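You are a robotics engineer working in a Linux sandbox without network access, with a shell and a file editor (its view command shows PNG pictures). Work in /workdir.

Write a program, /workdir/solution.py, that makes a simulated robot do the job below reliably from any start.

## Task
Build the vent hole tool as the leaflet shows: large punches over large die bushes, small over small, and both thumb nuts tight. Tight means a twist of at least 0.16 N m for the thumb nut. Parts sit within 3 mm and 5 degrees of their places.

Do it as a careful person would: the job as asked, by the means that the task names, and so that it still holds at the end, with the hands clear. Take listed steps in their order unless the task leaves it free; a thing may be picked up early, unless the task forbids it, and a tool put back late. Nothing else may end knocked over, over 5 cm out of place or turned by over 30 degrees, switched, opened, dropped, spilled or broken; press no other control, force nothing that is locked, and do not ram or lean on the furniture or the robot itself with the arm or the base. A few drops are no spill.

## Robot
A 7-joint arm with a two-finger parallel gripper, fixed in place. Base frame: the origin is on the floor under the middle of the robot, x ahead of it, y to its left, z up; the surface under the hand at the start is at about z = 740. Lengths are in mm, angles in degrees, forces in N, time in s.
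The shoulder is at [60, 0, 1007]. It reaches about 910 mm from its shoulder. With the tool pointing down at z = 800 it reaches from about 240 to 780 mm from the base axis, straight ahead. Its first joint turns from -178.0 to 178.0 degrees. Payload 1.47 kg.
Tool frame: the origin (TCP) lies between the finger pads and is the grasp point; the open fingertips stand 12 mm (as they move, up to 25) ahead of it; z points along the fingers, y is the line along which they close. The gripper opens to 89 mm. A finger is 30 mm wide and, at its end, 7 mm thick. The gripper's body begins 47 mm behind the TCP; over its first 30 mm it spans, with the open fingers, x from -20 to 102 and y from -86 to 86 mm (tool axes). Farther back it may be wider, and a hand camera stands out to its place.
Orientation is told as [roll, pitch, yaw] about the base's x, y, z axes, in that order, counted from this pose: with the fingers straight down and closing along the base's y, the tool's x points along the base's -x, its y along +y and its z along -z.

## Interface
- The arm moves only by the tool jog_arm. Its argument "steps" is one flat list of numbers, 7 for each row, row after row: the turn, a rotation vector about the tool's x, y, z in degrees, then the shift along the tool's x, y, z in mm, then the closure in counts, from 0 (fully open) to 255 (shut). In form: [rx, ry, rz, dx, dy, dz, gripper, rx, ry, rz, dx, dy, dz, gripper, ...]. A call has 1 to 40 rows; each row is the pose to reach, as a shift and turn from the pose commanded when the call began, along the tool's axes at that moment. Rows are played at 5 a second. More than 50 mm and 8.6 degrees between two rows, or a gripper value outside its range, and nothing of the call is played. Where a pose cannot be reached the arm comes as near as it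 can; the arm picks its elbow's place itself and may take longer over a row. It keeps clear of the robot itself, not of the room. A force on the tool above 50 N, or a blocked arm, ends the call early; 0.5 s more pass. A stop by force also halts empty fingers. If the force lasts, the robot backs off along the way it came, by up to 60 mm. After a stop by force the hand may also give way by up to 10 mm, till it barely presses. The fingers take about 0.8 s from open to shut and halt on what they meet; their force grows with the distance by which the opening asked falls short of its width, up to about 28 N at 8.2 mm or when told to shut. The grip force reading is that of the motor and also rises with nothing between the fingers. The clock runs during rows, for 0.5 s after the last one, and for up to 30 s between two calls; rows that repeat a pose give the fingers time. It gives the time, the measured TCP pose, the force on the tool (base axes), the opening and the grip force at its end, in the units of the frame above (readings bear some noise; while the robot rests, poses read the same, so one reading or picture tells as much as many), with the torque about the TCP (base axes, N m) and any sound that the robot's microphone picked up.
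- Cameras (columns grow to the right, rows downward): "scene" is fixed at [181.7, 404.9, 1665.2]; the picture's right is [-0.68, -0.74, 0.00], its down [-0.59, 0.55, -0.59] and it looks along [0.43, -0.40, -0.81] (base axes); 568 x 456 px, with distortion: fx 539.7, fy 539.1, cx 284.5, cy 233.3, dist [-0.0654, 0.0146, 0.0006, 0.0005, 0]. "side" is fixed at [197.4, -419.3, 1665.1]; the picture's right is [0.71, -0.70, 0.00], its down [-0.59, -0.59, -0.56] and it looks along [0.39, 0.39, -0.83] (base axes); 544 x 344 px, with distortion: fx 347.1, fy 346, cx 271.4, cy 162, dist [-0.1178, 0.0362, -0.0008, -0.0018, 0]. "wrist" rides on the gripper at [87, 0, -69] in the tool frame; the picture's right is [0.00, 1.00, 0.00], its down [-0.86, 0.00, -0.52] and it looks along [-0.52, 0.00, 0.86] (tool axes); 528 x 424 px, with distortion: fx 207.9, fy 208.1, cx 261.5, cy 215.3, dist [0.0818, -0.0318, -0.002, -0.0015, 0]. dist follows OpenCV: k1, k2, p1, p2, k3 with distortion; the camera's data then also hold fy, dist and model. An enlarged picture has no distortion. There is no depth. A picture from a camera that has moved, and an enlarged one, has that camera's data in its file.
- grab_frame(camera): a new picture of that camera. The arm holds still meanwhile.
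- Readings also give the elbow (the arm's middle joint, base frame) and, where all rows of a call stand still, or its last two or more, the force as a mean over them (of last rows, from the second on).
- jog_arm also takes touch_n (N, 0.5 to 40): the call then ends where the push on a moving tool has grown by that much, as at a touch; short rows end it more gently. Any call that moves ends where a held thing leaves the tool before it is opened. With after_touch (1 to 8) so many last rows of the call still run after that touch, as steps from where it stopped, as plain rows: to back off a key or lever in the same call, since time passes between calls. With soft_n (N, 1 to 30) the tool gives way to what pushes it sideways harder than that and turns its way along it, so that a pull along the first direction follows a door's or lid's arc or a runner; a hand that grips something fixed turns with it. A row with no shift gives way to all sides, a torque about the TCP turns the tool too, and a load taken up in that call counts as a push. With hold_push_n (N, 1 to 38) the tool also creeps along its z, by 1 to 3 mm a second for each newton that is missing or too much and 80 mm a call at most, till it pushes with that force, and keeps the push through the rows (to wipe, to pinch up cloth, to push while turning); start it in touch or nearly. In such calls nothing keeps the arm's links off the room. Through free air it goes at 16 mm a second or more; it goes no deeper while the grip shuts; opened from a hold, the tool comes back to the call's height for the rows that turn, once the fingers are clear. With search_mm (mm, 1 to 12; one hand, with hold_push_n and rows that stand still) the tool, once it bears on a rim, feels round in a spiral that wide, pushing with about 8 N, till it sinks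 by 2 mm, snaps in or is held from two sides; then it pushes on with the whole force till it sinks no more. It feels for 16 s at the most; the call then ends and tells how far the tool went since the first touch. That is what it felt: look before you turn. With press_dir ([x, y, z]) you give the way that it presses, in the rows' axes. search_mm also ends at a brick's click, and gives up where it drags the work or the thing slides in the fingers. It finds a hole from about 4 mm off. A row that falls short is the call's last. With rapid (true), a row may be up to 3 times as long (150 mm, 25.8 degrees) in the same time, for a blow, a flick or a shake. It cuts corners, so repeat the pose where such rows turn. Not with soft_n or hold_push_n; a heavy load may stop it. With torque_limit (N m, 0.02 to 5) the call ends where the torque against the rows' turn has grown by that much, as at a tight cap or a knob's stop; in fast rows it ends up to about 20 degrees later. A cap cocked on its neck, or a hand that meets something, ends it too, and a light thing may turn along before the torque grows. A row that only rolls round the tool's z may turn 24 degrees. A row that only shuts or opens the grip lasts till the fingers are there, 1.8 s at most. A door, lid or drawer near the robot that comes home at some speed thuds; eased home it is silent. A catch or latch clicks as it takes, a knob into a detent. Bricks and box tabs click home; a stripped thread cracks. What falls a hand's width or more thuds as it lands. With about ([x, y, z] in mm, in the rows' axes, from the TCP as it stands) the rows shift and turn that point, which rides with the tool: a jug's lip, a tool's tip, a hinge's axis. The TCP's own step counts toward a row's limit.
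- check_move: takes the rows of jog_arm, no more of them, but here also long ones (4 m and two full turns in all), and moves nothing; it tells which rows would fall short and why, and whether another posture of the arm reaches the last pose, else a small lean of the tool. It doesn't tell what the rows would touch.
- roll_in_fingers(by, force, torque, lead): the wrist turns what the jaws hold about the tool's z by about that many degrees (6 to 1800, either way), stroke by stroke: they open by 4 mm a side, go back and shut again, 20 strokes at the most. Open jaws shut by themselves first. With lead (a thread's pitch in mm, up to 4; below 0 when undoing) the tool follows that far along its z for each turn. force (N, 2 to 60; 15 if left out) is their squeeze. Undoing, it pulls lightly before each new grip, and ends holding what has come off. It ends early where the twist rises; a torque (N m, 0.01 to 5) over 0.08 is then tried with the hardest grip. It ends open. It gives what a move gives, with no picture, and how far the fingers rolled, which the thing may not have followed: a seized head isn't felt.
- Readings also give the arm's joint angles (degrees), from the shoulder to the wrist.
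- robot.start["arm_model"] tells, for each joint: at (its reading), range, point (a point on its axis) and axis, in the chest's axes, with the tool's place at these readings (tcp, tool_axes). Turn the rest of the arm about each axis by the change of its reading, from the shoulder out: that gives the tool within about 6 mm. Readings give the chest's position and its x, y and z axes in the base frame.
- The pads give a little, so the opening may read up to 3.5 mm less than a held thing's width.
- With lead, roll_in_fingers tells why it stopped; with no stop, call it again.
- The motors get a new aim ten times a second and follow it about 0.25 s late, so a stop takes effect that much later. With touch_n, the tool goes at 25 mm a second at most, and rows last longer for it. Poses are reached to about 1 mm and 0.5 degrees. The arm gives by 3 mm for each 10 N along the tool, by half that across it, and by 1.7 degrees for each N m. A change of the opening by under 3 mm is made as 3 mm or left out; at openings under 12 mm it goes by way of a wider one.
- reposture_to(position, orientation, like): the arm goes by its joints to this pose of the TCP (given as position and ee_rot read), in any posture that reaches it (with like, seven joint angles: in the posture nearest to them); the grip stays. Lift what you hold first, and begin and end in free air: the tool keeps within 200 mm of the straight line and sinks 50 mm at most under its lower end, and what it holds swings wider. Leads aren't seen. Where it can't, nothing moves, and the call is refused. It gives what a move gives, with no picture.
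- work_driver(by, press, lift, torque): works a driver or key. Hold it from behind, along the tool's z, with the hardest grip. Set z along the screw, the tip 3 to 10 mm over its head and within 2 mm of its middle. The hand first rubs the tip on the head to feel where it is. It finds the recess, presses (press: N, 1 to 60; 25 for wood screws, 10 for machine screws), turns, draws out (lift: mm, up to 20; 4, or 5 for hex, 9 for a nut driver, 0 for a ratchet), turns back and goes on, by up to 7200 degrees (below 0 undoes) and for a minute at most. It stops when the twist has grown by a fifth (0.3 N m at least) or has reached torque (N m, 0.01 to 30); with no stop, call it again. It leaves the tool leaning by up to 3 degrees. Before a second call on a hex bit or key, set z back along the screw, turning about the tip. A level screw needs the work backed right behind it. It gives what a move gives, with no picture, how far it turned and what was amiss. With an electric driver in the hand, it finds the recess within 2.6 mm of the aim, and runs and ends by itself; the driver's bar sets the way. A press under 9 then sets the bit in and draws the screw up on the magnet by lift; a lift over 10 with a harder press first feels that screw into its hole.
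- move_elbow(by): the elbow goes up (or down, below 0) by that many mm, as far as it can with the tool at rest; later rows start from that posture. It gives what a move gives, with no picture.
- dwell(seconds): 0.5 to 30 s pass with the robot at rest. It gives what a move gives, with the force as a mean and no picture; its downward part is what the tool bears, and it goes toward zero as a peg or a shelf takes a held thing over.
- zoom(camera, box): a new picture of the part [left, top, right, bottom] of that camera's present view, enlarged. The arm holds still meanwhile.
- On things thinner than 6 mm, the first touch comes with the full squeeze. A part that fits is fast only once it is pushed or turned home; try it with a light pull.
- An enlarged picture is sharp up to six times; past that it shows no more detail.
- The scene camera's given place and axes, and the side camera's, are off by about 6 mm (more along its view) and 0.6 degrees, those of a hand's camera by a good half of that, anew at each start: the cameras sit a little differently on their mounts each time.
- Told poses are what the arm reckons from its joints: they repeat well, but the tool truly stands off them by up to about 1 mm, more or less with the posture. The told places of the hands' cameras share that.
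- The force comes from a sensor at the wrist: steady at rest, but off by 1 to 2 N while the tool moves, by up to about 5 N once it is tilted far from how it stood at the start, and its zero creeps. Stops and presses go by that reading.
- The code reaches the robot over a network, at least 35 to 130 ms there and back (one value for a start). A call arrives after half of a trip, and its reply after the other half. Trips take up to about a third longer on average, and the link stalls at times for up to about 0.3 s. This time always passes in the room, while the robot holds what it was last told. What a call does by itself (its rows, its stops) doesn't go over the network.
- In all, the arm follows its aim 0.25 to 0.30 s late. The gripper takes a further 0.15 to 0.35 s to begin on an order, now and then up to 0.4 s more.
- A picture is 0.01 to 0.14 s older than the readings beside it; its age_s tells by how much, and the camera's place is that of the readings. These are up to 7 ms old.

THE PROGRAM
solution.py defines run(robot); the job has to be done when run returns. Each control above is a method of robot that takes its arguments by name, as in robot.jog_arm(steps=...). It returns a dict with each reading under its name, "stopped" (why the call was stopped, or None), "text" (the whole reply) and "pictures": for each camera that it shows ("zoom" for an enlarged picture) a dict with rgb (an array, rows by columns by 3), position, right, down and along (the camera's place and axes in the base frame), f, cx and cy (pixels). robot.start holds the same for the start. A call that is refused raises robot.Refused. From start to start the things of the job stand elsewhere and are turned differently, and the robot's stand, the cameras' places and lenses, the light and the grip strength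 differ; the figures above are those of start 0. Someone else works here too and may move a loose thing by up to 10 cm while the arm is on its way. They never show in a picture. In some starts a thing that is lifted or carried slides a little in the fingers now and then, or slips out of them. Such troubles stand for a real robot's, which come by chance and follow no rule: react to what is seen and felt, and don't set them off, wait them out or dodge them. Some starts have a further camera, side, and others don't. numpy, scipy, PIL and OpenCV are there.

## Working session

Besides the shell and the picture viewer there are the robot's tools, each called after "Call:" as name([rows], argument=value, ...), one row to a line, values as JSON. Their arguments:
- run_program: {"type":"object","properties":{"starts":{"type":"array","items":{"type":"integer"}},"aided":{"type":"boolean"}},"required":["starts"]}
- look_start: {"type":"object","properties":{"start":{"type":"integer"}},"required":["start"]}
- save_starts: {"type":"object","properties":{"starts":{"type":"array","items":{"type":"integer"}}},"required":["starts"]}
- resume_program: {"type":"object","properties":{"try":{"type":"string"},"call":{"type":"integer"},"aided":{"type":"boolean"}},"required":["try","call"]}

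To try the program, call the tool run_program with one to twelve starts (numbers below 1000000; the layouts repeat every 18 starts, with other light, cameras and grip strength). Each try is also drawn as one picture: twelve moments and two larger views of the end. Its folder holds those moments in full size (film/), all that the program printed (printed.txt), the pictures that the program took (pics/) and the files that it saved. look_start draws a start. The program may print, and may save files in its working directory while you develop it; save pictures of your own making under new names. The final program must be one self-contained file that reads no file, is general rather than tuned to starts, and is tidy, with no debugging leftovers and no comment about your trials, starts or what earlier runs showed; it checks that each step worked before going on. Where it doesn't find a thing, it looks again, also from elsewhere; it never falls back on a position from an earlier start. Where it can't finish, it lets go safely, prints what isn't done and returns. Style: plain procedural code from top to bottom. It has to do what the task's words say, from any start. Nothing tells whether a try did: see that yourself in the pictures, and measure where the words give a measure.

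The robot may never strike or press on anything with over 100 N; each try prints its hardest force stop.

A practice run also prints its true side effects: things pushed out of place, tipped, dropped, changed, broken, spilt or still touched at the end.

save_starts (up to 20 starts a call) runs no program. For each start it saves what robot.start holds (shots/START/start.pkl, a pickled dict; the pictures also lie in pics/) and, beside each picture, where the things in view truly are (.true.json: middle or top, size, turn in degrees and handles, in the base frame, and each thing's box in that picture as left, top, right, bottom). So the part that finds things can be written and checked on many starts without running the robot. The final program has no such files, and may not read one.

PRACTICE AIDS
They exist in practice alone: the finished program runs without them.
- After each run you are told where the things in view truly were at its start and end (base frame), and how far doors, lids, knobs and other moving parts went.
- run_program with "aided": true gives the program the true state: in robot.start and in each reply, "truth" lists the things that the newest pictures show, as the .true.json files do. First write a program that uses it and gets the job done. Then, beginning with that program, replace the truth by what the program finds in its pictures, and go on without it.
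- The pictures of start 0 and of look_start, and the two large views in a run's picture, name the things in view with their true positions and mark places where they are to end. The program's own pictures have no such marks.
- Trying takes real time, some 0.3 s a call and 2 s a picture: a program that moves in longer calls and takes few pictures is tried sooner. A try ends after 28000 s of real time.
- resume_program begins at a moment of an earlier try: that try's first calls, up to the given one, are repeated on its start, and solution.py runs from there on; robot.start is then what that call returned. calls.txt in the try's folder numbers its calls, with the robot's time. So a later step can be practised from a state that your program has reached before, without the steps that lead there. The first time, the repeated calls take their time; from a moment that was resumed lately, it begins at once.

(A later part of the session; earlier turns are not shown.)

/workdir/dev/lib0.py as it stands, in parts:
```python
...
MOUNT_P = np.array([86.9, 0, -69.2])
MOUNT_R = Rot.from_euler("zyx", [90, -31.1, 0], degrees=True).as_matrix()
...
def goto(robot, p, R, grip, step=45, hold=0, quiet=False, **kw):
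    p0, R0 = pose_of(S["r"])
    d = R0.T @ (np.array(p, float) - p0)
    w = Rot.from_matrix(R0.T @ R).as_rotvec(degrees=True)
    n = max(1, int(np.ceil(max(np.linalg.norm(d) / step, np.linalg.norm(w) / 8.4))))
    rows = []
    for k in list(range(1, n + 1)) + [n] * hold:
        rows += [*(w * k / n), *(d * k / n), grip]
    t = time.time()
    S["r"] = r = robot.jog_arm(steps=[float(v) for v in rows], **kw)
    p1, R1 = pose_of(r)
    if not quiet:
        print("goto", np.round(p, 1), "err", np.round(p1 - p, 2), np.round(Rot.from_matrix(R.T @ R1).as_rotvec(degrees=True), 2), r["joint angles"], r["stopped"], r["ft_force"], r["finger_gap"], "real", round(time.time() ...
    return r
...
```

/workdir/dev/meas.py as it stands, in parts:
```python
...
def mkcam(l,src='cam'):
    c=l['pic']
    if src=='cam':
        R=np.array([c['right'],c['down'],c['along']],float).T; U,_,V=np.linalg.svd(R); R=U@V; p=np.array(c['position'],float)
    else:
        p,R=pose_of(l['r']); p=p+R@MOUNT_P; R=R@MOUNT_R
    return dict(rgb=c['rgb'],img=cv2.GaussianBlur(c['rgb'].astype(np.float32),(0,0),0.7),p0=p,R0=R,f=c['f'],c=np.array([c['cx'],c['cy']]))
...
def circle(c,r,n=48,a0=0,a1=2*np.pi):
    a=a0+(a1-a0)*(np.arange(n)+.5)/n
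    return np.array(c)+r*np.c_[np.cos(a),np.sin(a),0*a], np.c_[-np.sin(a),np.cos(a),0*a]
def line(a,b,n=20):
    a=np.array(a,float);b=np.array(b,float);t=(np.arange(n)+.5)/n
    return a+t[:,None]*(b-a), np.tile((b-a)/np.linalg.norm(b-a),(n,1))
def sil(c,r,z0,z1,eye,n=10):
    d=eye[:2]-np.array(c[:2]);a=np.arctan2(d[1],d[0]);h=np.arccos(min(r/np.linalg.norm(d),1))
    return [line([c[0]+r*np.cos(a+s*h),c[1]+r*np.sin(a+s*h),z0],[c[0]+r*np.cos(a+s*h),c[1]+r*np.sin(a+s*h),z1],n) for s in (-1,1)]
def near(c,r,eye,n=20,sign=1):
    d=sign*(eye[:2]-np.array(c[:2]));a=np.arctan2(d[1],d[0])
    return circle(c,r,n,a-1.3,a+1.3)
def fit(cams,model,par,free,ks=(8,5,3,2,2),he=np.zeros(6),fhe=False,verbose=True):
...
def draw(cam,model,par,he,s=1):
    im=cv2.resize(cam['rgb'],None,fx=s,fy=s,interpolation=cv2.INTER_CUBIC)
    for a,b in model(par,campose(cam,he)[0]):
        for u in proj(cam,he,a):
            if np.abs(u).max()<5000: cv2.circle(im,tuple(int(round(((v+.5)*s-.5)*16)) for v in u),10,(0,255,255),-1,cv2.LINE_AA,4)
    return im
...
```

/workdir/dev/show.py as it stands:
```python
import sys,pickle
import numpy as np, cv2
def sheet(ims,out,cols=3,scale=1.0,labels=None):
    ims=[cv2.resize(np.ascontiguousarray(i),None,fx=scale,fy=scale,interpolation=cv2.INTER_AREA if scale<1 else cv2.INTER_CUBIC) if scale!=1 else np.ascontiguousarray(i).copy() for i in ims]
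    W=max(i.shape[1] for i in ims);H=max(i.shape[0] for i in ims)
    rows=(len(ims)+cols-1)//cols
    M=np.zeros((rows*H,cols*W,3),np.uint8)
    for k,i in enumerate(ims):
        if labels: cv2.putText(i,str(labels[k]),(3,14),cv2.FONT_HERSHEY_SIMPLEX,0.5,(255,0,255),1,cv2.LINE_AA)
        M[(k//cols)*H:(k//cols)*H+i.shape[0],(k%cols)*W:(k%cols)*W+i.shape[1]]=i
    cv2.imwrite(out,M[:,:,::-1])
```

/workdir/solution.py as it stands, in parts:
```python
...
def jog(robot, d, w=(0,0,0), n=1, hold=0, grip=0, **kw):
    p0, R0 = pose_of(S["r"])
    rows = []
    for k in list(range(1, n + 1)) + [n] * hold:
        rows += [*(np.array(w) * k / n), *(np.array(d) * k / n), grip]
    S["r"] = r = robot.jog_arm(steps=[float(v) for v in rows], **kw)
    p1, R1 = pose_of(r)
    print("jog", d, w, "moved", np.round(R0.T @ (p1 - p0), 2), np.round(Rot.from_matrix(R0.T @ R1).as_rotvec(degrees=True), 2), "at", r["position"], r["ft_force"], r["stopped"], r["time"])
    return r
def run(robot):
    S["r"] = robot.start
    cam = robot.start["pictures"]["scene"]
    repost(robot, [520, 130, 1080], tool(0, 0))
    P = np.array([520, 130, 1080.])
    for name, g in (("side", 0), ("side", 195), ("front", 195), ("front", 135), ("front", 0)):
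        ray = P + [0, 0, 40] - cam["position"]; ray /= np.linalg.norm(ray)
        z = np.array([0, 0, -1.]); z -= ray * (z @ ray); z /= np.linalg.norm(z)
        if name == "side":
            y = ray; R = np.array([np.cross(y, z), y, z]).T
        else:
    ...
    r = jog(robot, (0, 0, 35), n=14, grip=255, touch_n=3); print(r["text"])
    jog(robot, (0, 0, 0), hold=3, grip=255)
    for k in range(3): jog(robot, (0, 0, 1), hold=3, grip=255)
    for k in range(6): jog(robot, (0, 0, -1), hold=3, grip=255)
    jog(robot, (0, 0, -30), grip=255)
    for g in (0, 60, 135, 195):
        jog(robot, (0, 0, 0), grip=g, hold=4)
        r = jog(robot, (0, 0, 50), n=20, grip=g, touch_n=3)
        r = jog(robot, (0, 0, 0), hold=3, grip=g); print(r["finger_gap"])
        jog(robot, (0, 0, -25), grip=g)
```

```bash
mkdir -p /workdir/src && cd /workdir
cat > src/10_head.py <<'EOF'
"""Builds the vent hole tool of the leaflet with one arm and its wrist camera."""
import cv2
import numpy as np
from scipy.optimize import least_squares
from scipy.spatial.transform import Rotation

import pickle, time, traceback  #DBG
np.set_printoptions(precision=2, suppress=True, linewidth=200)  #DBG
LOG = []  #DBG
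def dbg(*a):  #DBG
    with open("dbg.txt", "a") as f: print("%6.1f" % arm.get("reply", {}).get("time", 0), *a, file=f)  #DBG

# Arm and camera. A pose is (point, yaw, tilt): the camera's side of the hand faces along yaw,
# the fingers lean that way by tilt, and the line along which they close stays level.
TABLE = 740.0
SHOULDER = np.array([60.0, 0.0, 1007.0])
FULL_GAP = 88.9
MOUNT_AT = np.array([86.9, 0.0, -69.2])
MOUNT_AXES = Rotation.from_euler("zyx", [90, -31.1, 0], degrees=True).as_matrix()
FINGERS_DOWN = np.diag([-1.0, 1.0, -1.0])
UP = np.array([0.0, 0.0, 1.0])

arm = {}
EOF
cat > src/20_motion.py <<'EOF'


# ---------------------------------------------------------------- moving the arm

def wrap(angle):
    return (angle + 180.0) % 360.0 - 180.0


def heading(yaw):
    return np.array([np.cos(np.radians(yaw)), np.sin(np.radians(yaw)), 0.0])


def bearing(p):
    return np.degrees(np.arctan2(p[1] - SHOULDER[1], p[0] - SHOULDER[0]))


def radius(p):
    return np.hypot(p[0] - SHOULDER[0], p[1] - SHOULDER[1])


def polar(r, angle, z):
    return np.array([SHOULDER[0], SHOULDER[1], z]) + r * heading(angle)


def at_height(p, z):
    return np.array([p[0], p[1], z], float)


def tool_axes(yaw, tilt=0.0):
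    out, c, s = heading(yaw), np.cos(np.radians(tilt)), np.sin(np.radians(tilt))
    return np.column_stack([c * out + s * UP, [out[1], -out[0], 0.0], s * out - c * UP])


def told_pose():
    reply = arm["reply"]
    axes = Rotation.from_euler("xyz", reply["ee_rot"], degrees=True).as_matrix() @ FINGERS_DOWN
    return np.array(reply["position"], float), axes


def yaw_and_tilt(axes):
    yaw = np.degrees(np.arctan2(axes[0, 1], -axes[1, 1]))
    return yaw, np.degrees(np.arctan2(axes[2, 0], -axes[2, 2]))


def stretch(p, axes):
    """Distance from the shoulder to the wrist for this tool pose; the arm is straight at 648."""
    v = p - 247.0 * axes[:, 2] - SHOULDER
    along = v @ axes[:, 2]
    return np.hypot(along, np.linalg.norm(v - along * axes[:, 2]) - 76.0)


def reachable(p, yaw, tilt=0.0, most=643.0):
    axes = tool_axes(yaw, tilt)
    wrist = p - 247.0 * axes[:, 2]
    return 215.0 < stretch(p, axes) < most and radius(wrist) > 230.0 and abs(wrap(yaw - bearing(wrist))) < 165.0


def counts(gap):
    return float(np.clip(255.0 * (1.0 - gap / FULL_GAP), 0, 255))


def take_reply(reply):
    arm["reply"] = reply
    return reply


def play(robot, poses, **options):
    """Runs through (point, axes) poses. Returns why the robot stopped, or None."""
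    for first in range(0, len(poses), 40):
        chunk = poses[first:first + 40]
        p0, axes0 = arm["aim"]
        rows = []
        for p, axes in chunk:
            turn = Rotation.from_matrix(axes0.T @ axes).as_rotvec(degrees=True)
            rows += [*turn, *(axes0.T @ (p - p0)), arm["grip"]]
        reply = take_reply(robot.jog_arm(steps=[round(float(v), 3) for v in rows], **options))
        arm["aim"] = chunk[-1]
        short = "out of reach" in reply["text"]
        if reply["stopped"] or short:
            dbg("   stop:", reply["stopped"], reply["position"], reply["ft_force"], [l for l in reply["text"].split("\n") if "out of reach" in l])  #DBG
            arm["aim"] = told_pose()
            return reply["stopped"] or "out of reach"
    return None


def path_to(p, yaw, tilt, step):
    """Rows along a straight line, eased at both ends; the hand never turns through the wrist's end stop."""
    p0, axes0 = arm["aim"]
    yaw0, tilt0 = yaw_and_tilt(axes0)
    turn = wrap(bearing(p) - bearing(p0)) + wrap(yaw - bearing(p)) - wrap(yaw0 - bearing(p0))
    n = int(np.ceil(max(np.linalg.norm(p - p0) / step, np.hypot(turn, tilt - tilt0) / 7.8, 1)))
    parts = np.ones(n) if n == 1 else np.r_[0.5, np.ones(n - 1), 0.4, 0.1]
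    return [(p0 + s * (p - p0), tool_axes(yaw0 + s * turn, tilt0 + s * (tilt - tilt0)))
            for s in np.cumsum(parts) / parts.sum()]


def move(robot, p, yaw, tilt=0.0, step=45.0, **options):
    return play(robot, path_to(np.array(p, float), yaw, tilt, step), **options)


def reposture(robot, p, yaw, tilt=0.0):
    """Goes to a pose in free air with the elbow upright."""
    axes = tool_axes(yaw, tilt)
    angles = Rotation.from_matrix(axes @ FINGERS_DOWN).as_euler("xyz", degrees=True)
    like = [bearing(p), 15.0, 0.0, 105.0, 0.0, 60.0, wrap(bearing(p) - yaw)]
    take_reply(robot.reposture_to(position=[float(v) for v in p], orientation=[float(v) for v in angles],
                                  like=[float(v) for v in like]))
    arm["aim"] = (np.array(p, float), axes)


# ---------------------------------------------------------------- taking pictures

def take_view(robot, target, zoom):
    """An enlarged wrist picture about a point, with the tool's pose at that moment."""
    p, axes = told_pose()
    lens = robot.start["pictures"]["wrist"]
    height, width = lens["rgb"].shape[:2]
    ray = MOUNT_AXES.T @ (axes.T @ (target - p) - MOUNT_AT)
    xy = ray[:2] / ray[2]
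    r2 = min(xy @ xy, 2.0)
    centre = np.array([lens["cx"], lens["cy"]]) + lens["f"] * xy * (1 + lens["dist"][0] * r2 + lens["dist"][1] * r2 * r2)
    half = np.array([width, height]) / (2.0 * zoom)
    centre = np.clip(centre, half, np.array([width, height]) - half)
    box = [int(round(v)) for v in (*(centre - half), *(centre + half))]
    picture = robot.zoom(camera="wrist", box=box)["pictures"]["zoom"]
    view = {"rgb": picture["rgb"], "f": picture["f"], "centre": np.array([picture["cx"], picture["cy"]]),
            "tool": (p, axes), "gap": arm["reply"]["finger_gap"]}
    LOG.append(dict(view, time=arm["reply"]["time"], joints=arm["reply"]["joint angles"], tag=arm.get("tag"), target=np.array(target)))  #DBG
    return view


def pose_to_view(target, yaw, tilt, distance):
    """The TCP's place from which the wrist camera looks straight at a point."""
    axes = tool_axes(yaw, tilt)
    return target - axes @ (MOUNT_AT + distance * MOUNT_AXES[:, 2])


def survey(robot, bearings, r=560.0, z=1065.0, tilt=17.0):
    """Pictures of the table from a row of places high above it."""
    views = []
    for angle in bearings:
        move(robot, polar(r, angle, z), angle, tilt)
        for reach, side in ((450.0, 0.0), (760.0, -130.0), (760.0, 130.0)):
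            views.append(take_view(robot, polar(reach, angle, TABLE) + side * heading(angle + 90), 2.2 if side else 2.0))
    return views
EOF
cat > build.py <<'EOF'
import sys,glob
# usage: build.py [--final] [experiment.py]
final='--final' in sys.argv
extra=[a for a in sys.argv[1:] if not a.startswith('--')]
txt=''.join(open(f).read() for f in sorted(glob.glob('/workdir/src/*.py')))
if final: txt=''.join(l for l in txt.splitlines(True) if '#DBG' not in l)
open('/workdir/dev/sol.py','w').write(txt)
for e in extra: txt+='\n\n'+open(e).read()
compile(txt,'solution.py','exec')
open('/workdir/solution.py','w').write(txt)
EOF
cat > dev/e_survey.py <<'EOF'
def run(robot):
    arm.update(reply=robot.start, grip=0.0)
    arm["aim"] = told_pose()
    t = time.time()
    reposture(robot, polar(560, -40, 1065), -40, 17)
    survey(robot, (-40, -20, 0, 20, 40, 58))
    dbg("real", t, time.time())
    pickle.dump(LOG, open("log.pkl", "wb"))
EOF
python3 build.py dev/e_survey.py
```

```text
(no output)
```

Call:
run_program(starts=[0,8,11,15])

```text
start 0: the program ran to its end; ended at 15 s after 25 calls; force stops 0; side effects: none; picture: runs/007_start0/film.png
truly, at the start (base frame, mm): large die bush middle [786.0, 241.0, 751.0], turned 44.0 degrees; large spring sleeve middle [774.0, -383.0, 751.0], turned 3.0 degrees; large punch middle [821.0, -256.0, 760.0], turned 44.0 degrees; small die bush middle [632.0, 170.0, 751.0], turned -53.0 degrees; small spring sleeve middle [673.0, -30.0, 751.0], turned -71.0 degrees; small punch middle [775.0, 17.0, 760.0], turned -143.0 degrees; large die bush middle [691.0, 165.0, 751.0], turned -173.0 degrees; large spring sleeve middle [480.0, -144.0, 751.0], turned 90.0 degrees; large punch middle [670.0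, -294.0, 760.0], turned -79.0 degrees; small die bush middle [496.0, 174.0, 751.0], turned -178.0 degrees; small spring sleeve middle [520.0, -239.0, 751.0], turned 44.0 degrees; small punch middle [510.0, -421.0, 760.0], turned 151.0 degrees; punch guide middle [639.0, 308.0, 746.0], turned -90.0 degrees; striker bar middle [726.0, 326.0, 745.0], turned -84.0 degrees; brass spacer middle [790.0, 110.0, 747.0], turned 129.0 degrees; buffer ring middle [696.0, -119.0, 744.0], turned -151.0 degrees
truly, at the end (base frame, mm): large die bush middle [786.0, 241.0, 751.0], turned 44.0 degrees; large spring sleeve middle [774.0, -383.0, 751.0], turned 3.0 degrees; large punch middle [821.0, -256.0, 760.0], turned 44.0 degrees; small die bush middle [632.0, 170.0, 751.0], turned -53.0 degrees; small spring sleeve middle [673.0, -30.0, 751.0], turned -71.0 degrees; small punch middle [775.0, 17.0, 760.0], turned -143.0 degrees; large die bush middle [691.0, 165.0, 751.0], turned -173.0 degrees; large spring sleeve middle [480.0, -144.0, 751.0], turned 90.0 degrees; large punch middle [670.0, -294.0, 760.0], turned -79.0 degrees; small die bush middle [496.0, 174.0, 751.0], turned -178.0 degrees; small spring sleeve middle [520.0, -239.0, 751.0], turned 44.0 degrees; small punch middle [510.0, -421.0, 760.0], turned 151.0 degrees; punch guide middle [639.0, 308.0, 746.0], turned -90.0 degrees; striker bar middle [726.0, 326.0, 745.0], turned -84.0 degrees; brass spacer middle [790.0, 110.0, 747.0], turned 129.0 degrees; buffer ring middle [696.0, -119.0, 744.0], turned -151.0 degrees

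start 8: the program ran to its end; ended at 15 s after 25 calls; force stops 0; side effects: none; picture: runs/007_start8/film.png
truly, at the start (base frame, mm): large die bush middle [507.0, 307.0, 751.0], turned 175.0 degrees; large spring sleeve middle [443.0, 152.0, 751.0], turned -40.0 degrees; large punch middle [635.0, 306.0, 760.0], turned -151.0 degrees; small die bush middle [645.0, 398.0, 751.0], turned 178.0 degrees; small spring sleeve middle [631.0, 196.0, 751.0], turned -150.0 degrees; small punch middle [687.0, 308.0, 760.0], turned 40.0 degrees; large die bush middle [725.0, 547.0, 751.0], turned -171.0 degrees; large spring sleeve middle [770.0, 40.0, 751.0], turned 20.0 degrees; large punch middle [729.0, -24.0, 760.0], turned -102.0 degrees; small die bush middle [528.0, 732.0, 751.0], turned -155.0 degrees; small spring sleeve middle [495.0, 33.0, 751.0], turned -30.0 degrees; small punch middle [536.0, 8.0, 760.0], turned -117.0 degrees; punch guide middle [456.0, 534.0, 746.0], turned -102.0 degrees; striker bar middle [602.0, 605.0, 745.0], turned -90.0 degrees; brass spacer middle [616.0, 116.0, 747.0], turned 14.0 degrees; buffer ring middle [658.0, 239.0, 744.0], turned -73.0 degrees
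truly, at the end (base frame, mm): large die bush middle [507.0, 307.0, 751.0], turned 175.0 degrees; large spring sleeve middle [443.0, 152.0, 751.0], turned -40.0 degrees; large punch middle [635.0, 306.0, 760.0], turned -151.0 degrees; small die bush middle [645.0, 398.0, 751.0], turned 178.0 degrees; small spring sleeve middle [631.0, 196.0, 751.0], turned -150.0 degrees; small punch middle [687.0, 308.0, 760.0], turned 40.0 degrees; large die bush middle [725.0, 547.0, 751.0], turned -171.0 degrees; large spring sleeve middle [770.0, 40.0, 751.0], turned 20.0 degrees; large punch middle [729.0, -24.0, 760.0], turned -102.0 degrees; small die bush middle [528.0, 732.0, 751.0], turned -155.0 degrees; small spring sleeve middle [495.0, 33.0, 751.0], turned -30.0 degrees; small punch middle [536.0, 8.0, 760.0], turned -117.0 degrees; punch guide middle [456.0, 534.0, 746.0], turned -102.0 degrees; striker bar middle [602.0, 605.0, 745.0], turned -90.0 degrees; brass spacer middle [616.0, 116.0, 747.0], turned 14.0 degrees; buffer ring middle [658.0, 239.0, 744.0], turned -73.0 degrees

start 11: the program ran to its end; ended at 15 s after 25 calls; force stops 0; side effects: none; picture: runs/007_start11/film.png
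truly, at the start (base frame, mm): large die bush middle [500.0, 378.0, 751.0], turned 171.0 degrees; large spring sleeve middle [710.0, -1.0, 751.0], turned 164.0 degrees; large punch middle [519.0, -112.0, 760.0], turned 99.0 degrees; small die bush middle [554.0, 28.0, 751.0], turned 157.0 degrees; small spring sleeve middle [741.0, -55.0, 751.0], turned 160.0 degrees; small punch middle [805.0, -163.0, 760.0], turned 20.0 degrees; large die bush middle [762.0, 171.0, 751.0], turned 129.0 degrees; large spring sleeve middle [785.0, -53.0, 751.0], turned 10.0 degrees; large punch middle [565.0, -375.0, 760.0], turned -164.0 degrees; small die bush middle [638.0, 168.0, 751.0], turned -65.0 degrees; small spring sleeve middle [616.0, -101.0, 751.0], turned -57.0 degrees; small punch middle [709.0, 46.0, 760.0], turned 98.0 degrees; punch guide middle [576.0, 432.0, 746.0], turned 86.0 degrees; striker bar middle [799.0, 397.0, 745.0], turned -75.0 degrees; brass spacer middle [601.0, 242.0, 747.0], turned 95.0 degrees; buffer ring middle [664.0, 57.0, 744.0], turned 154.0 degrees
truly, at the end (base frame, mm): large die bush middle [500.0, 378.0, 751.0], turned 171.0 degrees; large spring sleeve middle [710.0, -1.0, 751.0], turned 164.0 degrees; large punch middle [519.0, -112.0, 760.0], turned 99.0 degrees; small die bush middle [554.0, 28.0, 751.0], turned 157.0 degrees; small spring sleeve middle [741.0, -55.0, 751.0], turned 160.0 degrees; small punch middle [805.0, -163.0, 760.0], turned 20.0 degrees; large die bush middle [762.0, 171.0, 751.0], turned 129.0 degrees; large spring sleeve middle [785.0, -53.0, 751.0], turned 10.0 degrees; large punch middle [565.0, -375.0, 760.0], turned -164.0 degrees; small die bush middle [638.0, 168.0, 751.0], turned -65.0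 degrees; small spring sleeve middle [616.0, -101.0, 751.0], turned -57.0 degrees; small punch middle [709.0, 46.0, 760.0], turned 98.0 degrees; punch guide middle [576.0, 432.0, 746.0], turned 86.0 degrees; striker bar middle [799.0, 397.0, 745.0], turned -75.0 degrees; brass spacer middle [601.0, 242.0, 747.0], turned 95.0 degrees; buffer ring middle [664.0, 57.0, 744.0], turned 154.0 degrees

start 15: the program ran to its end; ended at 16 s after 25 calls; force stops 0; side effects: none; picture: runs/007_start15/film.png
truly, at the start (base frame, mm): large die bush middle [639.0, 13.0, 751.0], turned -172.0 degrees; large spring sleeve middle [615.0, -116.0, 751.0], turned -17.0 degrees; large punch middle [678.0, -50.0, 760.0], turned 172.0 degrees; small die bush middle [565.0, 340.0, 751.0], turned -25.0 degrees; small spring sleeve middle [704.0, -123.0, 751.0], turned -115.0 degrees; small punch middle [461.0, -19.0, 760.0], turned -150.0 degrees; large die bush middle [720.0, 121.0, 751.0], turned 131.0 degrees; large spring sleeve middle [530.0, -119.0, 751.0], turned -72.0 degrees; large punch middle [531.0, -357.0, 760.0], turned 21.0 degrees; small die bush middle [654.0, 315.0, 751.0], turned 71.0 degrees; small spring sleeve middle [809.0, -307.0, 751.0], turned 8.0 degrees; small punch middle [628.0, -395.0, 760.0], turned 122.0 degrees; punch guide middle [428.0, 197.0, 746.0], turned 157.0 degrees; striker bar middle [606.0, 470.0, 745.0], turned -62.0 degrees; brass spacer middle [867.0, 306.0, 747.0], turned -114.0 degrees; buffer ring middle [649.0, 219.0, 744.0], turned -25.0 degrees
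truly, at the end (base frame, mm): large die bush middle [639.0, 13.0, 751.0], turned -172.0 degrees; large spring sleeve middle [615.0, -116.0, 751.0], turned -17.0 degrees; large punch middle [678.0, -50.0, 760.0], turned 172.0 degrees; small die bush middle [565.0, 340.0, 751.0], turned -25.0 degrees; small spring sleeve middle [704.0, -123.0, 751.0], turned -115.0 degrees; small punch middle [461.0, -19.0, 760.0], turned -150.0 degrees; large die bush middle [720.0, 121.0, 751.0], turned 131.0 degrees; large spring sleeve middle [530.0, -119.0, 751.0], turned -72.0 degrees; large punch middle [531.0, -357.0, 760.0], turned 21.0 degrees; small die bush middle [654.0, 315.0, 751.0], turned 71.0 degrees; small spring sleeve middle [809.0, -307.0, 751.0], turned 8.0 degrees; small punch middle [628.0, -395.0, 760.0], turned 122.0 degrees; punch guide middle [428.0, 197.0, 746.0], turned 157.0 degrees; striker bar middle [606.0, 470.0, 745.0], turned -62.0 degrees; brass spacer middle [867.0, 306.0, 747.0], turned -114.0 degrees; buffer ring middle [649.0, 219.0, 744.0], turned -25.0 degrees
```

```bash
cd /workdir; tail -n 3 runs/00[7-9]*/dbg.txt runs/01*/dbg.txt; python3 - <<'EOF'
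import sys,pickle,glob
sys.path.insert(0,'/workdir/dev')
from show import *
L=pickle.load(open(glob.glob('/workdir/runs/*_start8/log.pkl')[-1],'rb'))
idx=[1,2,0,4,5,3]+[7,8,6,10,11,9]+[13,14,12,16,17,15]
sheet([L[i]['rgb'] for i in idx],'/workdir/pics/a.png',6,0.55,idx)
EOF
```

```text
==> runs/007_start0/dbg.txt <==
  15.2 real 1798311449.5308335 1798311479.4483876

==> runs/007_start11/dbg.txt <==
  14.6 real 1798311451.5407307 1798311481.8004968

==> runs/007_start15/dbg.txt <==
  15.5 real 1798311449.1363974 1798311479.2337008

==> runs/007_start8/dbg.txt <==
  14.8 real 1798311451.675602 1798311482.694426tail: cannot open 'runs/01*/dbg.txt' for reading: No such file or directory
```

View /workdir/pics/a.png

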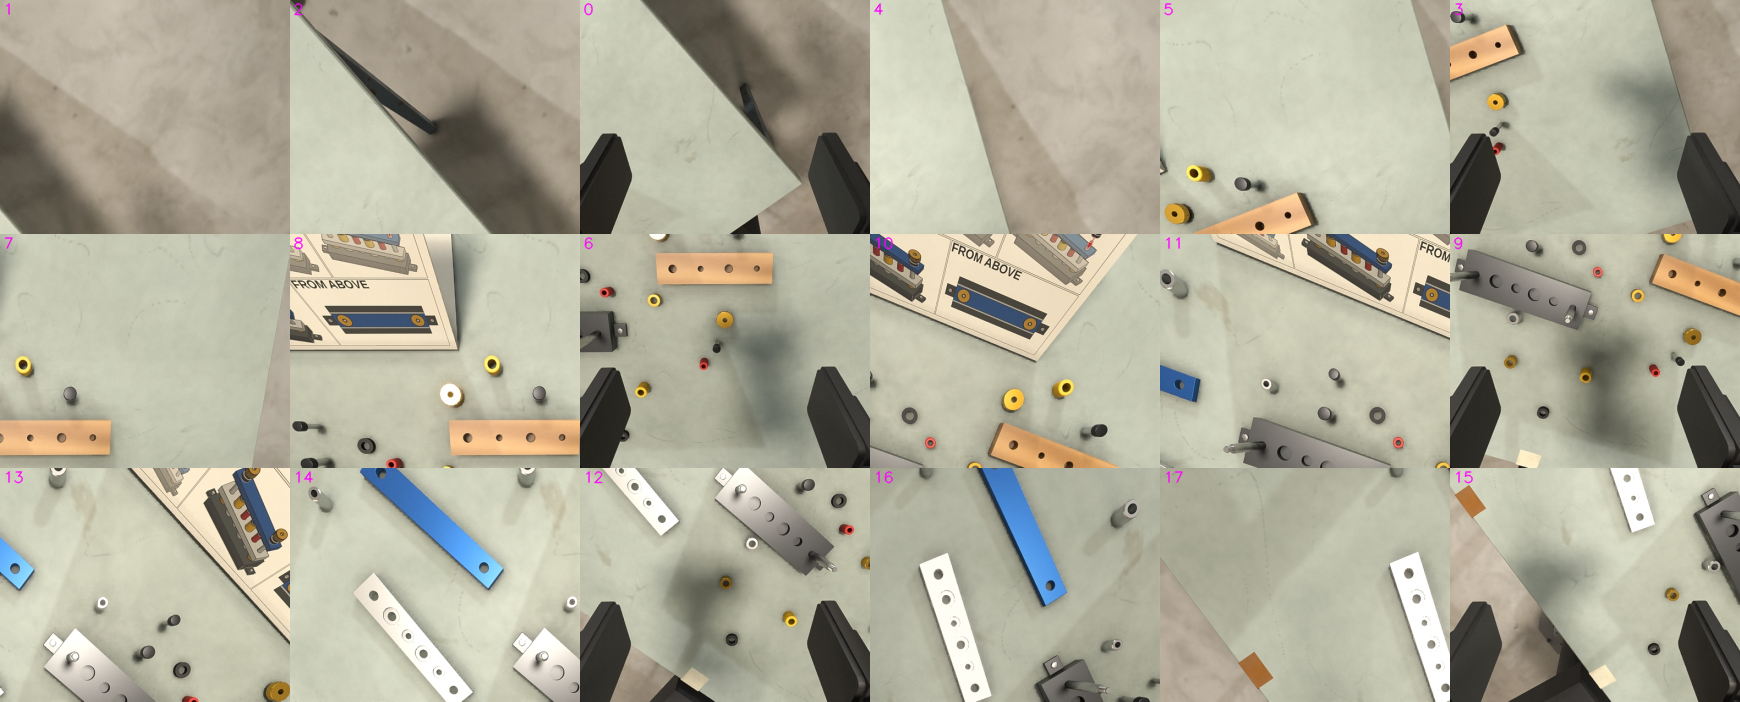

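```bash
cd /workdir
cat > src/30_vision.py <<'EOF'


# ---------------------------------------------------------------- edges in pictures

def camera_of(view, mount=None):
    """Place and axes of the camera; mount is the measured shift and turn of it on its bracket."""
    mount = arm["mount"] if mount is None else mount
    p, axes = view["tool"]
    nominal = axes @ MOUNT_AXES
    return p + axes @ MOUNT_AT + nominal @ mount[:3], nominal @ cv2.Rodrigues(np.radians(mount[3:]))[0]


def project(view, points, mount=None):
    eye, axes = camera_of(view, mount)
    q = (points - eye) @ axes
    return q[..., :2] / np.maximum(q[..., 2:], 1.0) * view["f"] + view["centre"]


def sample(image, uv):
    flat = np.clip(uv.reshape(-1, 2), -1e4, 1e4).astype(np.float32)
    padded = np.resize(flat, (-(-len(flat) // 256), 256, 2))
    values = cv2.remap(image, padded, None, cv2.INTER_LINEAR, borderMode=cv2.BORDER_CONSTANT)
    return values.reshape(-1, *image.shape[2:])[:len(flat)].reshape(uv.shape[:-1] + image.shape[2:])


def open_area(view):
    """1 where the picture isn't covered by the hand itself."""
    if "open" not in view:
        mask = np.zeros(view["rgb"].shape[:2], np.uint8)
        p, axes = view["tool"]
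        for low, high in hand_boxes(view["gap"])[:-3]:
            corners = np.array(np.meshgrid(*zip(low - 1.5, high + 1.5))).reshape(3, -1).T
            corners[:, 2] = np.maximum(corners[:, 2], -75.0)
            hull = cv2.convexHull(np.clip(project(view, p + corners @ axes.T), -2e4, 2e4).astype(np.int32))
            cv2.fillConvexPoly(mask, hull, 1)
        mask[:3], mask[-3:], mask[:, :3], mask[:, -3:] = 1, 1, 1, 1
        view["open"] = 1.0 - mask.astype(np.float32)
    return view["open"]


def smooth(view):
    if "smooth" not in view:
        view["smooth"] = cv2.GaussianBlur(view["rgb"].astype(np.float32), (0, 0), 0.8)
    return view["smooth"]


def edge_field(image):
    """Edge strength, 0 to 1 and the same in light and shade, times (cos, sin) of twice the edge's angle."""
    gx, gy = cv2.Sobel(image, -1, 1, 0) / 8, cv2.Sobel(image, -1, 0, 1) / 8
    field = np.dstack([(gx * gx - gy * gy).sum(2), 2 * (gx * gy).sum(2)])
    field /= ((cv2.GaussianBlur(image.mean(2), (0, 0), 2.0) + 20.0) ** 2)[..., None]
    return field / (np.linalg.norm(field, axis=2, keepdims=True) + 0.06 ** 2)


def edge_match(view, points, tangents):
    """How well the picture's edges lie along the given model edges, and which of these are in sight."""
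    if "edges" not in view:
        view["edges"] = edge_field(smooth(view))
    uv = project(view, points)
    step = project(view, points + 0.2 * tangents) - uv
    a, b = step[..., 0], step[..., 1]
    field, seen = sample(view["edges"], uv), sample(open_area(view), uv)
    return seen * (field[..., 0] * (b * b - a * a) - field[..., 1] * 2 * a * b) / (a * a + b * b + 1e-12), seen


def nearest_edges(view, points, tangents, reach, mount):
    """For each model point: the picture's edge next to it, the edge's normal and a weight."""
    uv = project(view, points, mount)
    step = project(view, points + 0.2 * tangents, mount) - uv
    normal = step[:, ::-1] * [-1, 1] / (np.linalg.norm(step, axis=1, keepdims=True) + 1e-9)
    offsets = np.arange(-np.ceil(reach) - 1, np.ceil(reach) + 1.1, 0.5)
    profile = sample(smooth(view), uv[:, None] + offsets[None, :, None] * normal[:, None])
    slope = np.linalg.norm(profile[:, 2:] - profile[:, :-2], axis=2) / (profile.mean((1, 2))[:, None] + 15.0)
    left, middle, right, offsets = slope[:, :-2], slope[:, 1:-1], slope[:, 2:], offsets[2:-2]
    merit = np.minimum(middle, 0.2) * ((middle >= left) & (middle >= right)) * np.exp(-(offsets / reach) ** 2)
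    pick = (np.arange(len(uv)), merit.argmax(1))
    left, middle, right = left[pick], middle[pick], right[pick]
    found = offsets[pick[1]] + np.clip(0.25 * (left - right) / np.minimum(left - 2 * middle + right, -1e-6), -0.5, 0.5)
    edge = uv + found[:, None] * normal
    seen = np.minimum(sample(open_area(view), uv - reach * normal), sample(open_area(view), uv + reach * normal)) > 0.99
    return edge, normal, np.clip((middle - 0.025) / 0.1, 0, 1) * seen * (merit[pick] > 0)


def fit_edges(views, outline, place, start, reaches, calibrate=False):
    """Adjusts the values that place a model until its outline lies on the pictures' edges.

    outline(eye) gives the model's edges as seen from a point in its own frame, place(values) gives
    its origin and axes, reaches tell how far (mm) edges are sought in each round.
    """
    values, n = np.array(start, float), len(start)
    for reach in reaches:
        origin, axes = place(values)
        pairs = []
        for view in views:
            eye = camera_of(view)[0]
            points, tangents = outline((eye - origin) @ axes)
            scale = view["f"] / np.linalg.norm(eye - origin)
            edge, normal, weight = nearest_edges(view, origin + points @ axes.T, tangents @ axes.T,
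                                                 max(reach * scale, 1.5), None)
            keep = weight > 0
            pairs.append((view, points[keep], edge[keep], normal[keep] * (weight[keep] / scale ** 0.5)[:, None]))
        if sum(len(pair[1]) for pair in pairs) < 12:
            break

        def misfit(x):
            origin, axes = place(x[:n])
            mount = x[n:] if calibrate else None
            terms = [((project(view, origin + points @ axes.T, mount) - edge) * normal).sum(1)
                     for view, points, edge, normal in pairs]
            return np.concatenate(terms + [0.02 * (x - first)])

        first = np.r_[values, arm["mount"]] if calibrate else values
        x = least_squares(misfit, first, loss="cauchy", f_scale=max(0.4 * reach, 0.2), max_nfev=6).x
        values = x[:n]
        if calibrate:
            arm["mount"] = x[n:]
    return values


def support(views, outline, origin, axes):
    """The share of a placed model's outline that the pictures bear out; -1 if none shows it."""
    total, count = 0.0, 0.0
    for view in views:
        points, tangents = outline((camera_of(view)[0] - origin) @ axes)
        match, seen = edge_match(view, origin + points @ axes.T, tangents @ axes.T)
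        if seen.mean() > 0.3:
            total, count = total + match.sum(), count + seen.sum()
    return total / count if count else -1.0


def views_of(views, p):
    return [view for view in views if sample(open_area(view), project(view, p[None]))[0] > 0.5]


# ---------------------------------------------------------------- searching a level plane

def plane_edges(views, z, corner, shape, cell):
    """The mean edge field of the pictures on the plane at height z; rows run along x, columns along y."""
    total, weight = np.zeros(shape + (2,), np.float32), np.zeros(shape, np.float32)
    for view in views:
        eye, axes = camera_of(view)
        lens = np.array([[view["f"], 0, view["centre"][0]], [0, view["f"], view["centre"][1]], [0, 0, 1]])
        warp = lens @ axes.T @ np.column_stack([[0, cell, 0], [cell, 0, 0], at_height(corner, z) - eye])
        flags = cv2.INTER_LINEAR | cv2.WARP_INVERSE_MAP
        seen = cv2.erode(cv2.warpPerspective(open_area(view), warp, shape[::-1], flags=flags), np.ones((5, 5)))
        seen *= warp[2, 0] * np.arange(shape[1]) + warp[2, 1] * np.arange(shape[0])[:, None] + warp[2, 2] > 20
        x, y, w, h = cv2.boundingRect((seen > 0).astype(np.uint8))
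        if w and h:
            blur = 0.4 * cell * view["f"] / abs(eye[2] - z)
            source = cv2.GaussianBlur(smooth(view), (0, 0), blur) if blur > 0.7 else smooth(view)
            flat = cv2.warpPerspective(source, warp @ [[1, 0, x], [0, 1, y], [0, 0, 1]], (w, h), flags=flags)
            total[y:y + h, x:x + w] += edge_field(flat) * seen[y:y + h, x:x + w, None]
            weight += seen
    return total / np.maximum(weight, 1.0)[..., None]


def plane_match(field, points, tangents, cell):
    """The match of a flat outline with a plane's edge field, for every place of the outline's origin."""
    half = int(np.abs(points[:, :2]).max() / cell) + 3
    kernel = np.zeros((2 * half + 1, 2 * half + 1, 2), np.float32)
    a, b = tangents[:, 1], tangents[:, 0]
    low = np.floor(points[:, :2] / cell).astype(int)
    part = points[:, :2] / cell - low
    for i, j in ((0, 0), (0, 1), (1, 0), (1, 1)):
        share = np.abs(1 - i - part[:, 0]) * np.abs(1 - j - part[:, 1]) / len(points)
        np.add.at(kernel, (low[:, 0] + half + i, low[:, 1] + half + j), np.c_[b * b - a * a, -2 * a * b] * share[:, None])
    return sum(cv2.filter2D(field[..., k], -1, kernel[..., k], borderType=cv2.BORDER_CONSTANT) for k in (0, 1))


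def peaks(score, count, apart):
    score, found = score.copy(), []
    for _ in range(count):
        i, j = np.unravel_index(score.argmax(), score.shape)
        found.append((i, j, score[i, j]))
        score[max(i - apart, 0):i + apart + 1, max(j - apart, 0):j + apart + 1] = -1
    return found
EOF
cat > src/15_shapes.py <<'EOF'


def tip_ahead(gap):
    """How far the fingertips stand ahead of the TCP at this opening."""
    return float(np.interp(gap, [0, 21, 32, 42, 55, 68, 89], [24.2, 25.0, 24.8, 24.0, 22.2, 19.2, 12.3]))


def hand_boxes(gap):
    """The hand as boxes in the tool frame: fingers, links, palm; then the upper body, camera and bracket."""
    tip, half = tip_ahead(gap), gap / 2.0
    boxes = []
    for x, inner, outer, top, bottom in ((15.5, half, half + 7.0, tip - 40, tip),
                                         (9.0, half, half + 13.0, tip - 45, tip - 7),
                                         (14.0, min(half, 20.0), half + 19.0, tip - 62, tip - 38),
                                         (8.0, 20.0, half + 36.0, -75.0, tip - 52),
                                         (8.0, 20.0, 56.0 + 0.35 * gap, -90.0, tip - 64)):
        boxes += [([-x, inner, top], [x, outer, bottom]), ([-x, -outer, top], [x, -inner, bottom])]
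    boxes += [([-23, -51, -85], [23, 51, -47]), ([-57, -52, -250], [40, 52, -80]),
              ([76, -18, -100], [110, 18, -64]), ([35, -12, -128], [90, 12, -84])]
    return [(np.array(low, float), np.array(high, float)) for low, high in boxes]
EOF
python3 build.py && cat > dev/t1.py <<'EOF'
import sol; from sol import *
from show import sheet
import glob
for s,he in ((0,[3.48,0.2,2.51,0.24,0.32,0.13]),):
    V=pickle.load(open(f'/workdir/runs/007_start{s}/log.pkl','rb'))
    arm['mount']=np.array(he)
    t=time.time();F=plane_edges(V,762,np.array([250,-620.]),(700,1440),1.0);print(time.time()-t)
    im=np.clip(np.linalg.norm(F,axis=2)*255,0,255).astype(np.uint8)[::-1,::-1]
    cv2.imwrite('/workdir/pics/a.png',im)
    ims=[(V[i]['rgb']*(0.5+0.5*open_area(V[i])[...,None])+np.array([80,0,0])*(1-open_area(V[i])[...,None])).astype(np.uint8) for i in (3,4,7,8)]
    sheet(ims,'/workdir/pics/b.png',4,0.8)
EOF
cd dev && python3 t1.py && python3 -c "
import cv2,numpy as np
a=cv2.imread('/workdir/pics/a.png');b=cv2.imread('/workdir/pics/b.png');b=cv2.resize(b,(1440,int(b.shape[0]*1440/b.shape[1])));cv2.imwrite('/workdir/pics/a.png',np.vstack([a,b]))"
```

```text
0.6051256656646729
```

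View /workdir/pics/a.png

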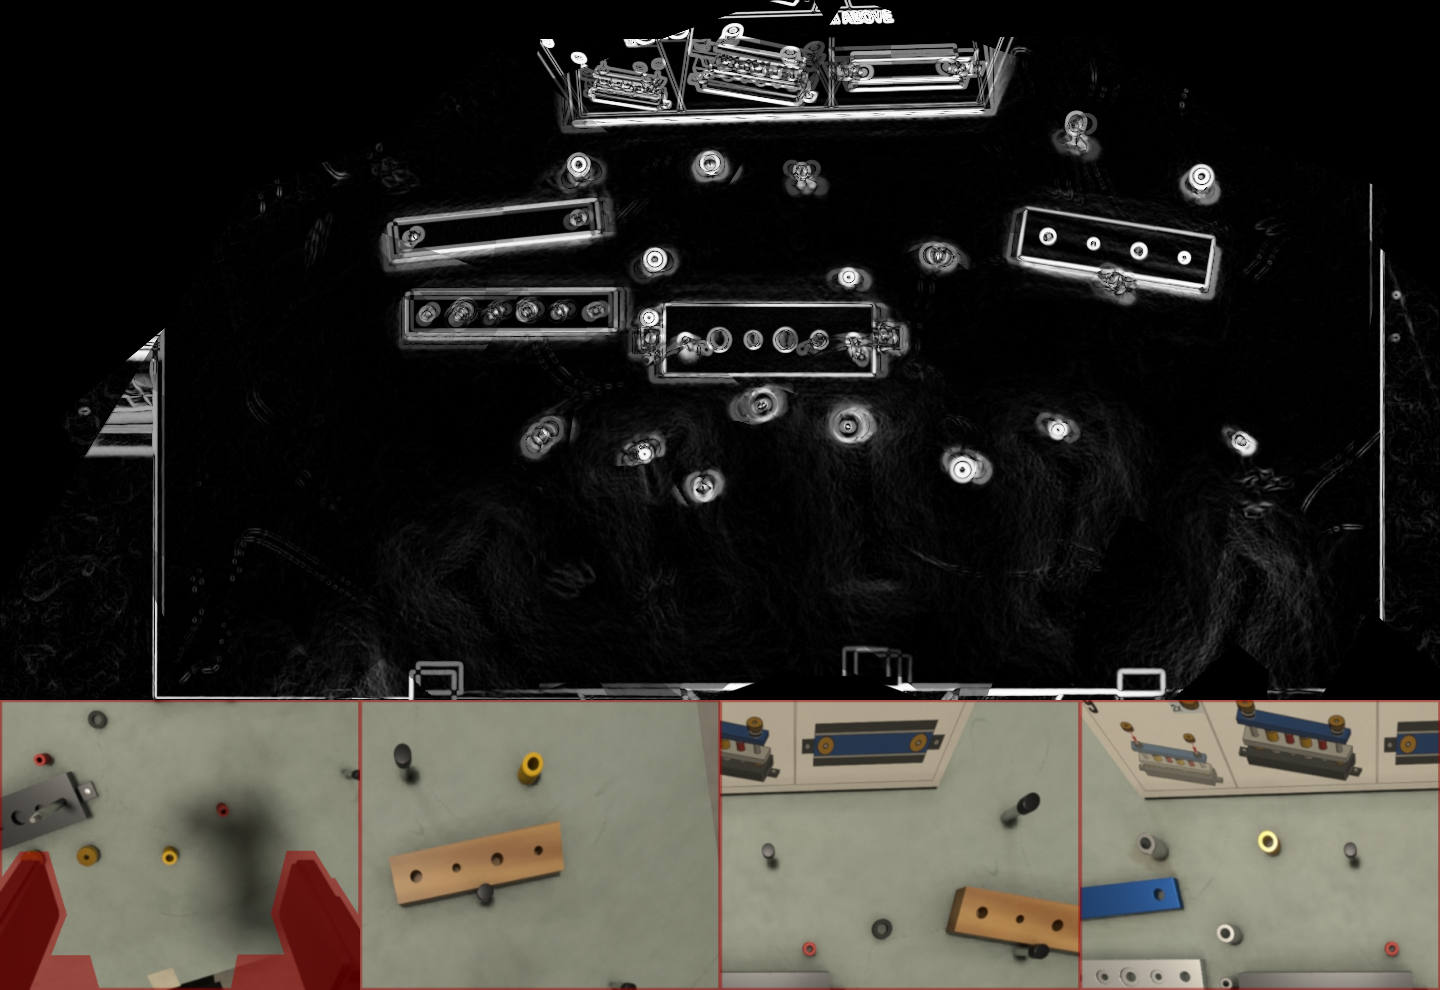

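```bash
cd /workdir/dev && cat > m2.py <<'EOF'
from meas import *
import sol
he=np.array([3.48,0.2,2.51,0.24,0.32,0.13])
V=pickle.load(open('/workdir/runs/007_start0/log.pkl','rb'))
def vc(v):
    p,R=v['tool'];return dict(rgb=v['rgb'],img=cv2.GaussianBlur(v['rgb'].astype(np.float32),(0,0),0.7),p0=p+R@MOUNT_P,R0=R@MOUNT_R,f=v['f'],c=v['centre'])
C=[vc(v) for v in V]
def frame(q):
    c,s=np.cos(np.radians(q['yaw'])),np.sin(np.radians(q['yaw']))
    return lambda a,b,z:np.array([q['x']+a*c-b*s,q['y']+a*s+b*c,z])
def rack(q,eye):
    W=frame(q);l,w,z=q['L']/2,q['W']/2,q['z']
    K=[W(-l,-w,z),W(l,-w,z),W(l,w,z),W(-l,w,z)]
    f=[line(K[i],K[(i+1)%4],40 if i%2==0 else 16) for i in range(4)]
    for i in range(4): f.append(circle(W(q['p%d'%i],0,z),q['rL'] if i%2 else q['rS'],24))
    return f
p=dict(x=702,y=-296,yaw=81,L=190,W=50,z=763,p0=-69,p1=-23,p2=23,p3=69,rL=6.5,rS=4.5)
pr,_=fit([C[i] for i in (2,4,5,7)],rack,p,list(p),he=he,ks=(6,4,3,2))
def leaf(q,eye):
    W=frame(q);t=np.radians(q['lean']);P=lambda a,s:W(a,-s*np.sin(t),q['z']+s*np.cos(t));l=q['L']/2
    return [line(P(-l,0),P(l,0),60),line(P(-l,5),P(-l,150),30),line(P(l,5),P(l,150),30)]
p=dict(x=840,y=38,yaw=92,L=420,lean=28,z=742)
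pl,_=fit([C[i] for i in (5,7,8,10)],leaf,p,list(p),he=he,ks=(14,10,6,4,3,2))
sc=pickle.load(open('/workdir/shots/0/start.pkl','rb'))['pictures']['scene']
S=dict(rgb=sc['rgb'],p0=sc['position'],R0=np.array([sc['right'],sc['down'],sc['along']]).T,f=sc['f'],c=np.array([sc['cx'],sc['cy']]))
def leaf2(q,eye):
    W=frame(q);t=np.radians(q['lean']);P=lambda a,s:W(a,-s*np.sin(t),q['z']+s*np.cos(t));l=q['L']/2
    return [line(P(-l,0),P(l,0),60),line(P(-l,0),P(-l,297),30),line(P(l,0),P(l,297),30),line(P(-l,297),P(l,297),60)]
sheet([draw(C[4],rack,pr,he),draw(C[8],leaf,pl,he),draw(S,leaf2,pl,np.zeros(6))],'/workdir/pics/a.png',3)
L=pickle.load(open('/workdir/runs/005_start0/log.pkl','rb'))
def part(q,eye):
    f=[circle([q['x'],q['y'],q['z']],q['ro'],48)]
    if q['ri']>0: f.append(circle([q['x'],q['y'],q['z']],q['ri'],32))
    f+=sil([q['x'],q['y']],q['rs'],q['z']-7,q['z']-1,eye)
    f.append(near([q['x'],q['y'],q['zb']],q['rs'],eye))
    return f
for nm,ids,p in (('nut',(0,5,6,7,12,44,45),dict(x=544,y=58,z=752,ro=15,ri=4,rs=15,zb=740)),('spacer',(46,47,8),dict(x=463,y=114.5,z=754,ro=11,ri=6.4,rs=11,zb=740)),('punchL',(34,35),dict(x=669.6,y=-293.7,z=780.6,ro=8.5,ri=0,rs=9,zb=771)),('punchS',(36,37),dict(x=774.8,y=16.8,z=780.6,ro=6.5,ri=0,rs=7,zb=771))):
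    print(nm,end=' ');fit([mkcam(L[j],'tool') for j in ids],part,p,[k for k in p if p[k]],he=he,ks=(6,4,3,2,1.5))
EOF
python3 m2.py
```

```text
{'x': 702.02, 'y': -296.61, 'yaw': 81.03, 'L': 189.97, 'W': 50.01, 'z': 763.07, 'p0': -68.82, 'p1': -22.8, 'p2': 23.06, 'p3': 68.94, 'rL': 6.65, 'rS': 4.57} he [3.48 0.2  2.51 0.24 0.32 0.13] med 0.265
{'x': 840.01, 'y': 38.21, 'yaw': 91.63, 'L': 419.77, 'lean': 30.57, 'z': 742.01} he [3.48 0.2  2.51 0.24 0.32 0.13] med 0.134
nut {'x': 542.23, 'y': 54.61, 'z': 754.14, 'ro': 14.58, 'ri': 4.08, 'rs': 14.88, 'zb': 741.21} he [3.48 0.2  2.51 0.24 0.32 0.13] med 0.368
spacer {'x': 460.78, 'y': 114.58, 'z': 753.61, 'ro': 11.36, 'ri': 5.96, 'rs': 11.29, 'zb': 744.18} he [3.48 0.2  2.51 0.24 0.32 0.13] med 0.169
punchL {'x': 669.68, 'y': -293.69, 'z': 780.8, 'ro': 8.44, 'ri': 0.0, 'rs': 8.89, 'zb': 770.96} he [3.48 0.2  2.51 0.24 0.32 0.13] med 0.18
punchS {'x': 774.42, 'y': 16.83, 'z': 777.91, 'ro': 6.84, 'ri': 0.0, 'rs': 6.71, 'zb': 768.1} he [3.48 0.2  2.51 0.24 0.32 0.13] med 0.217
```

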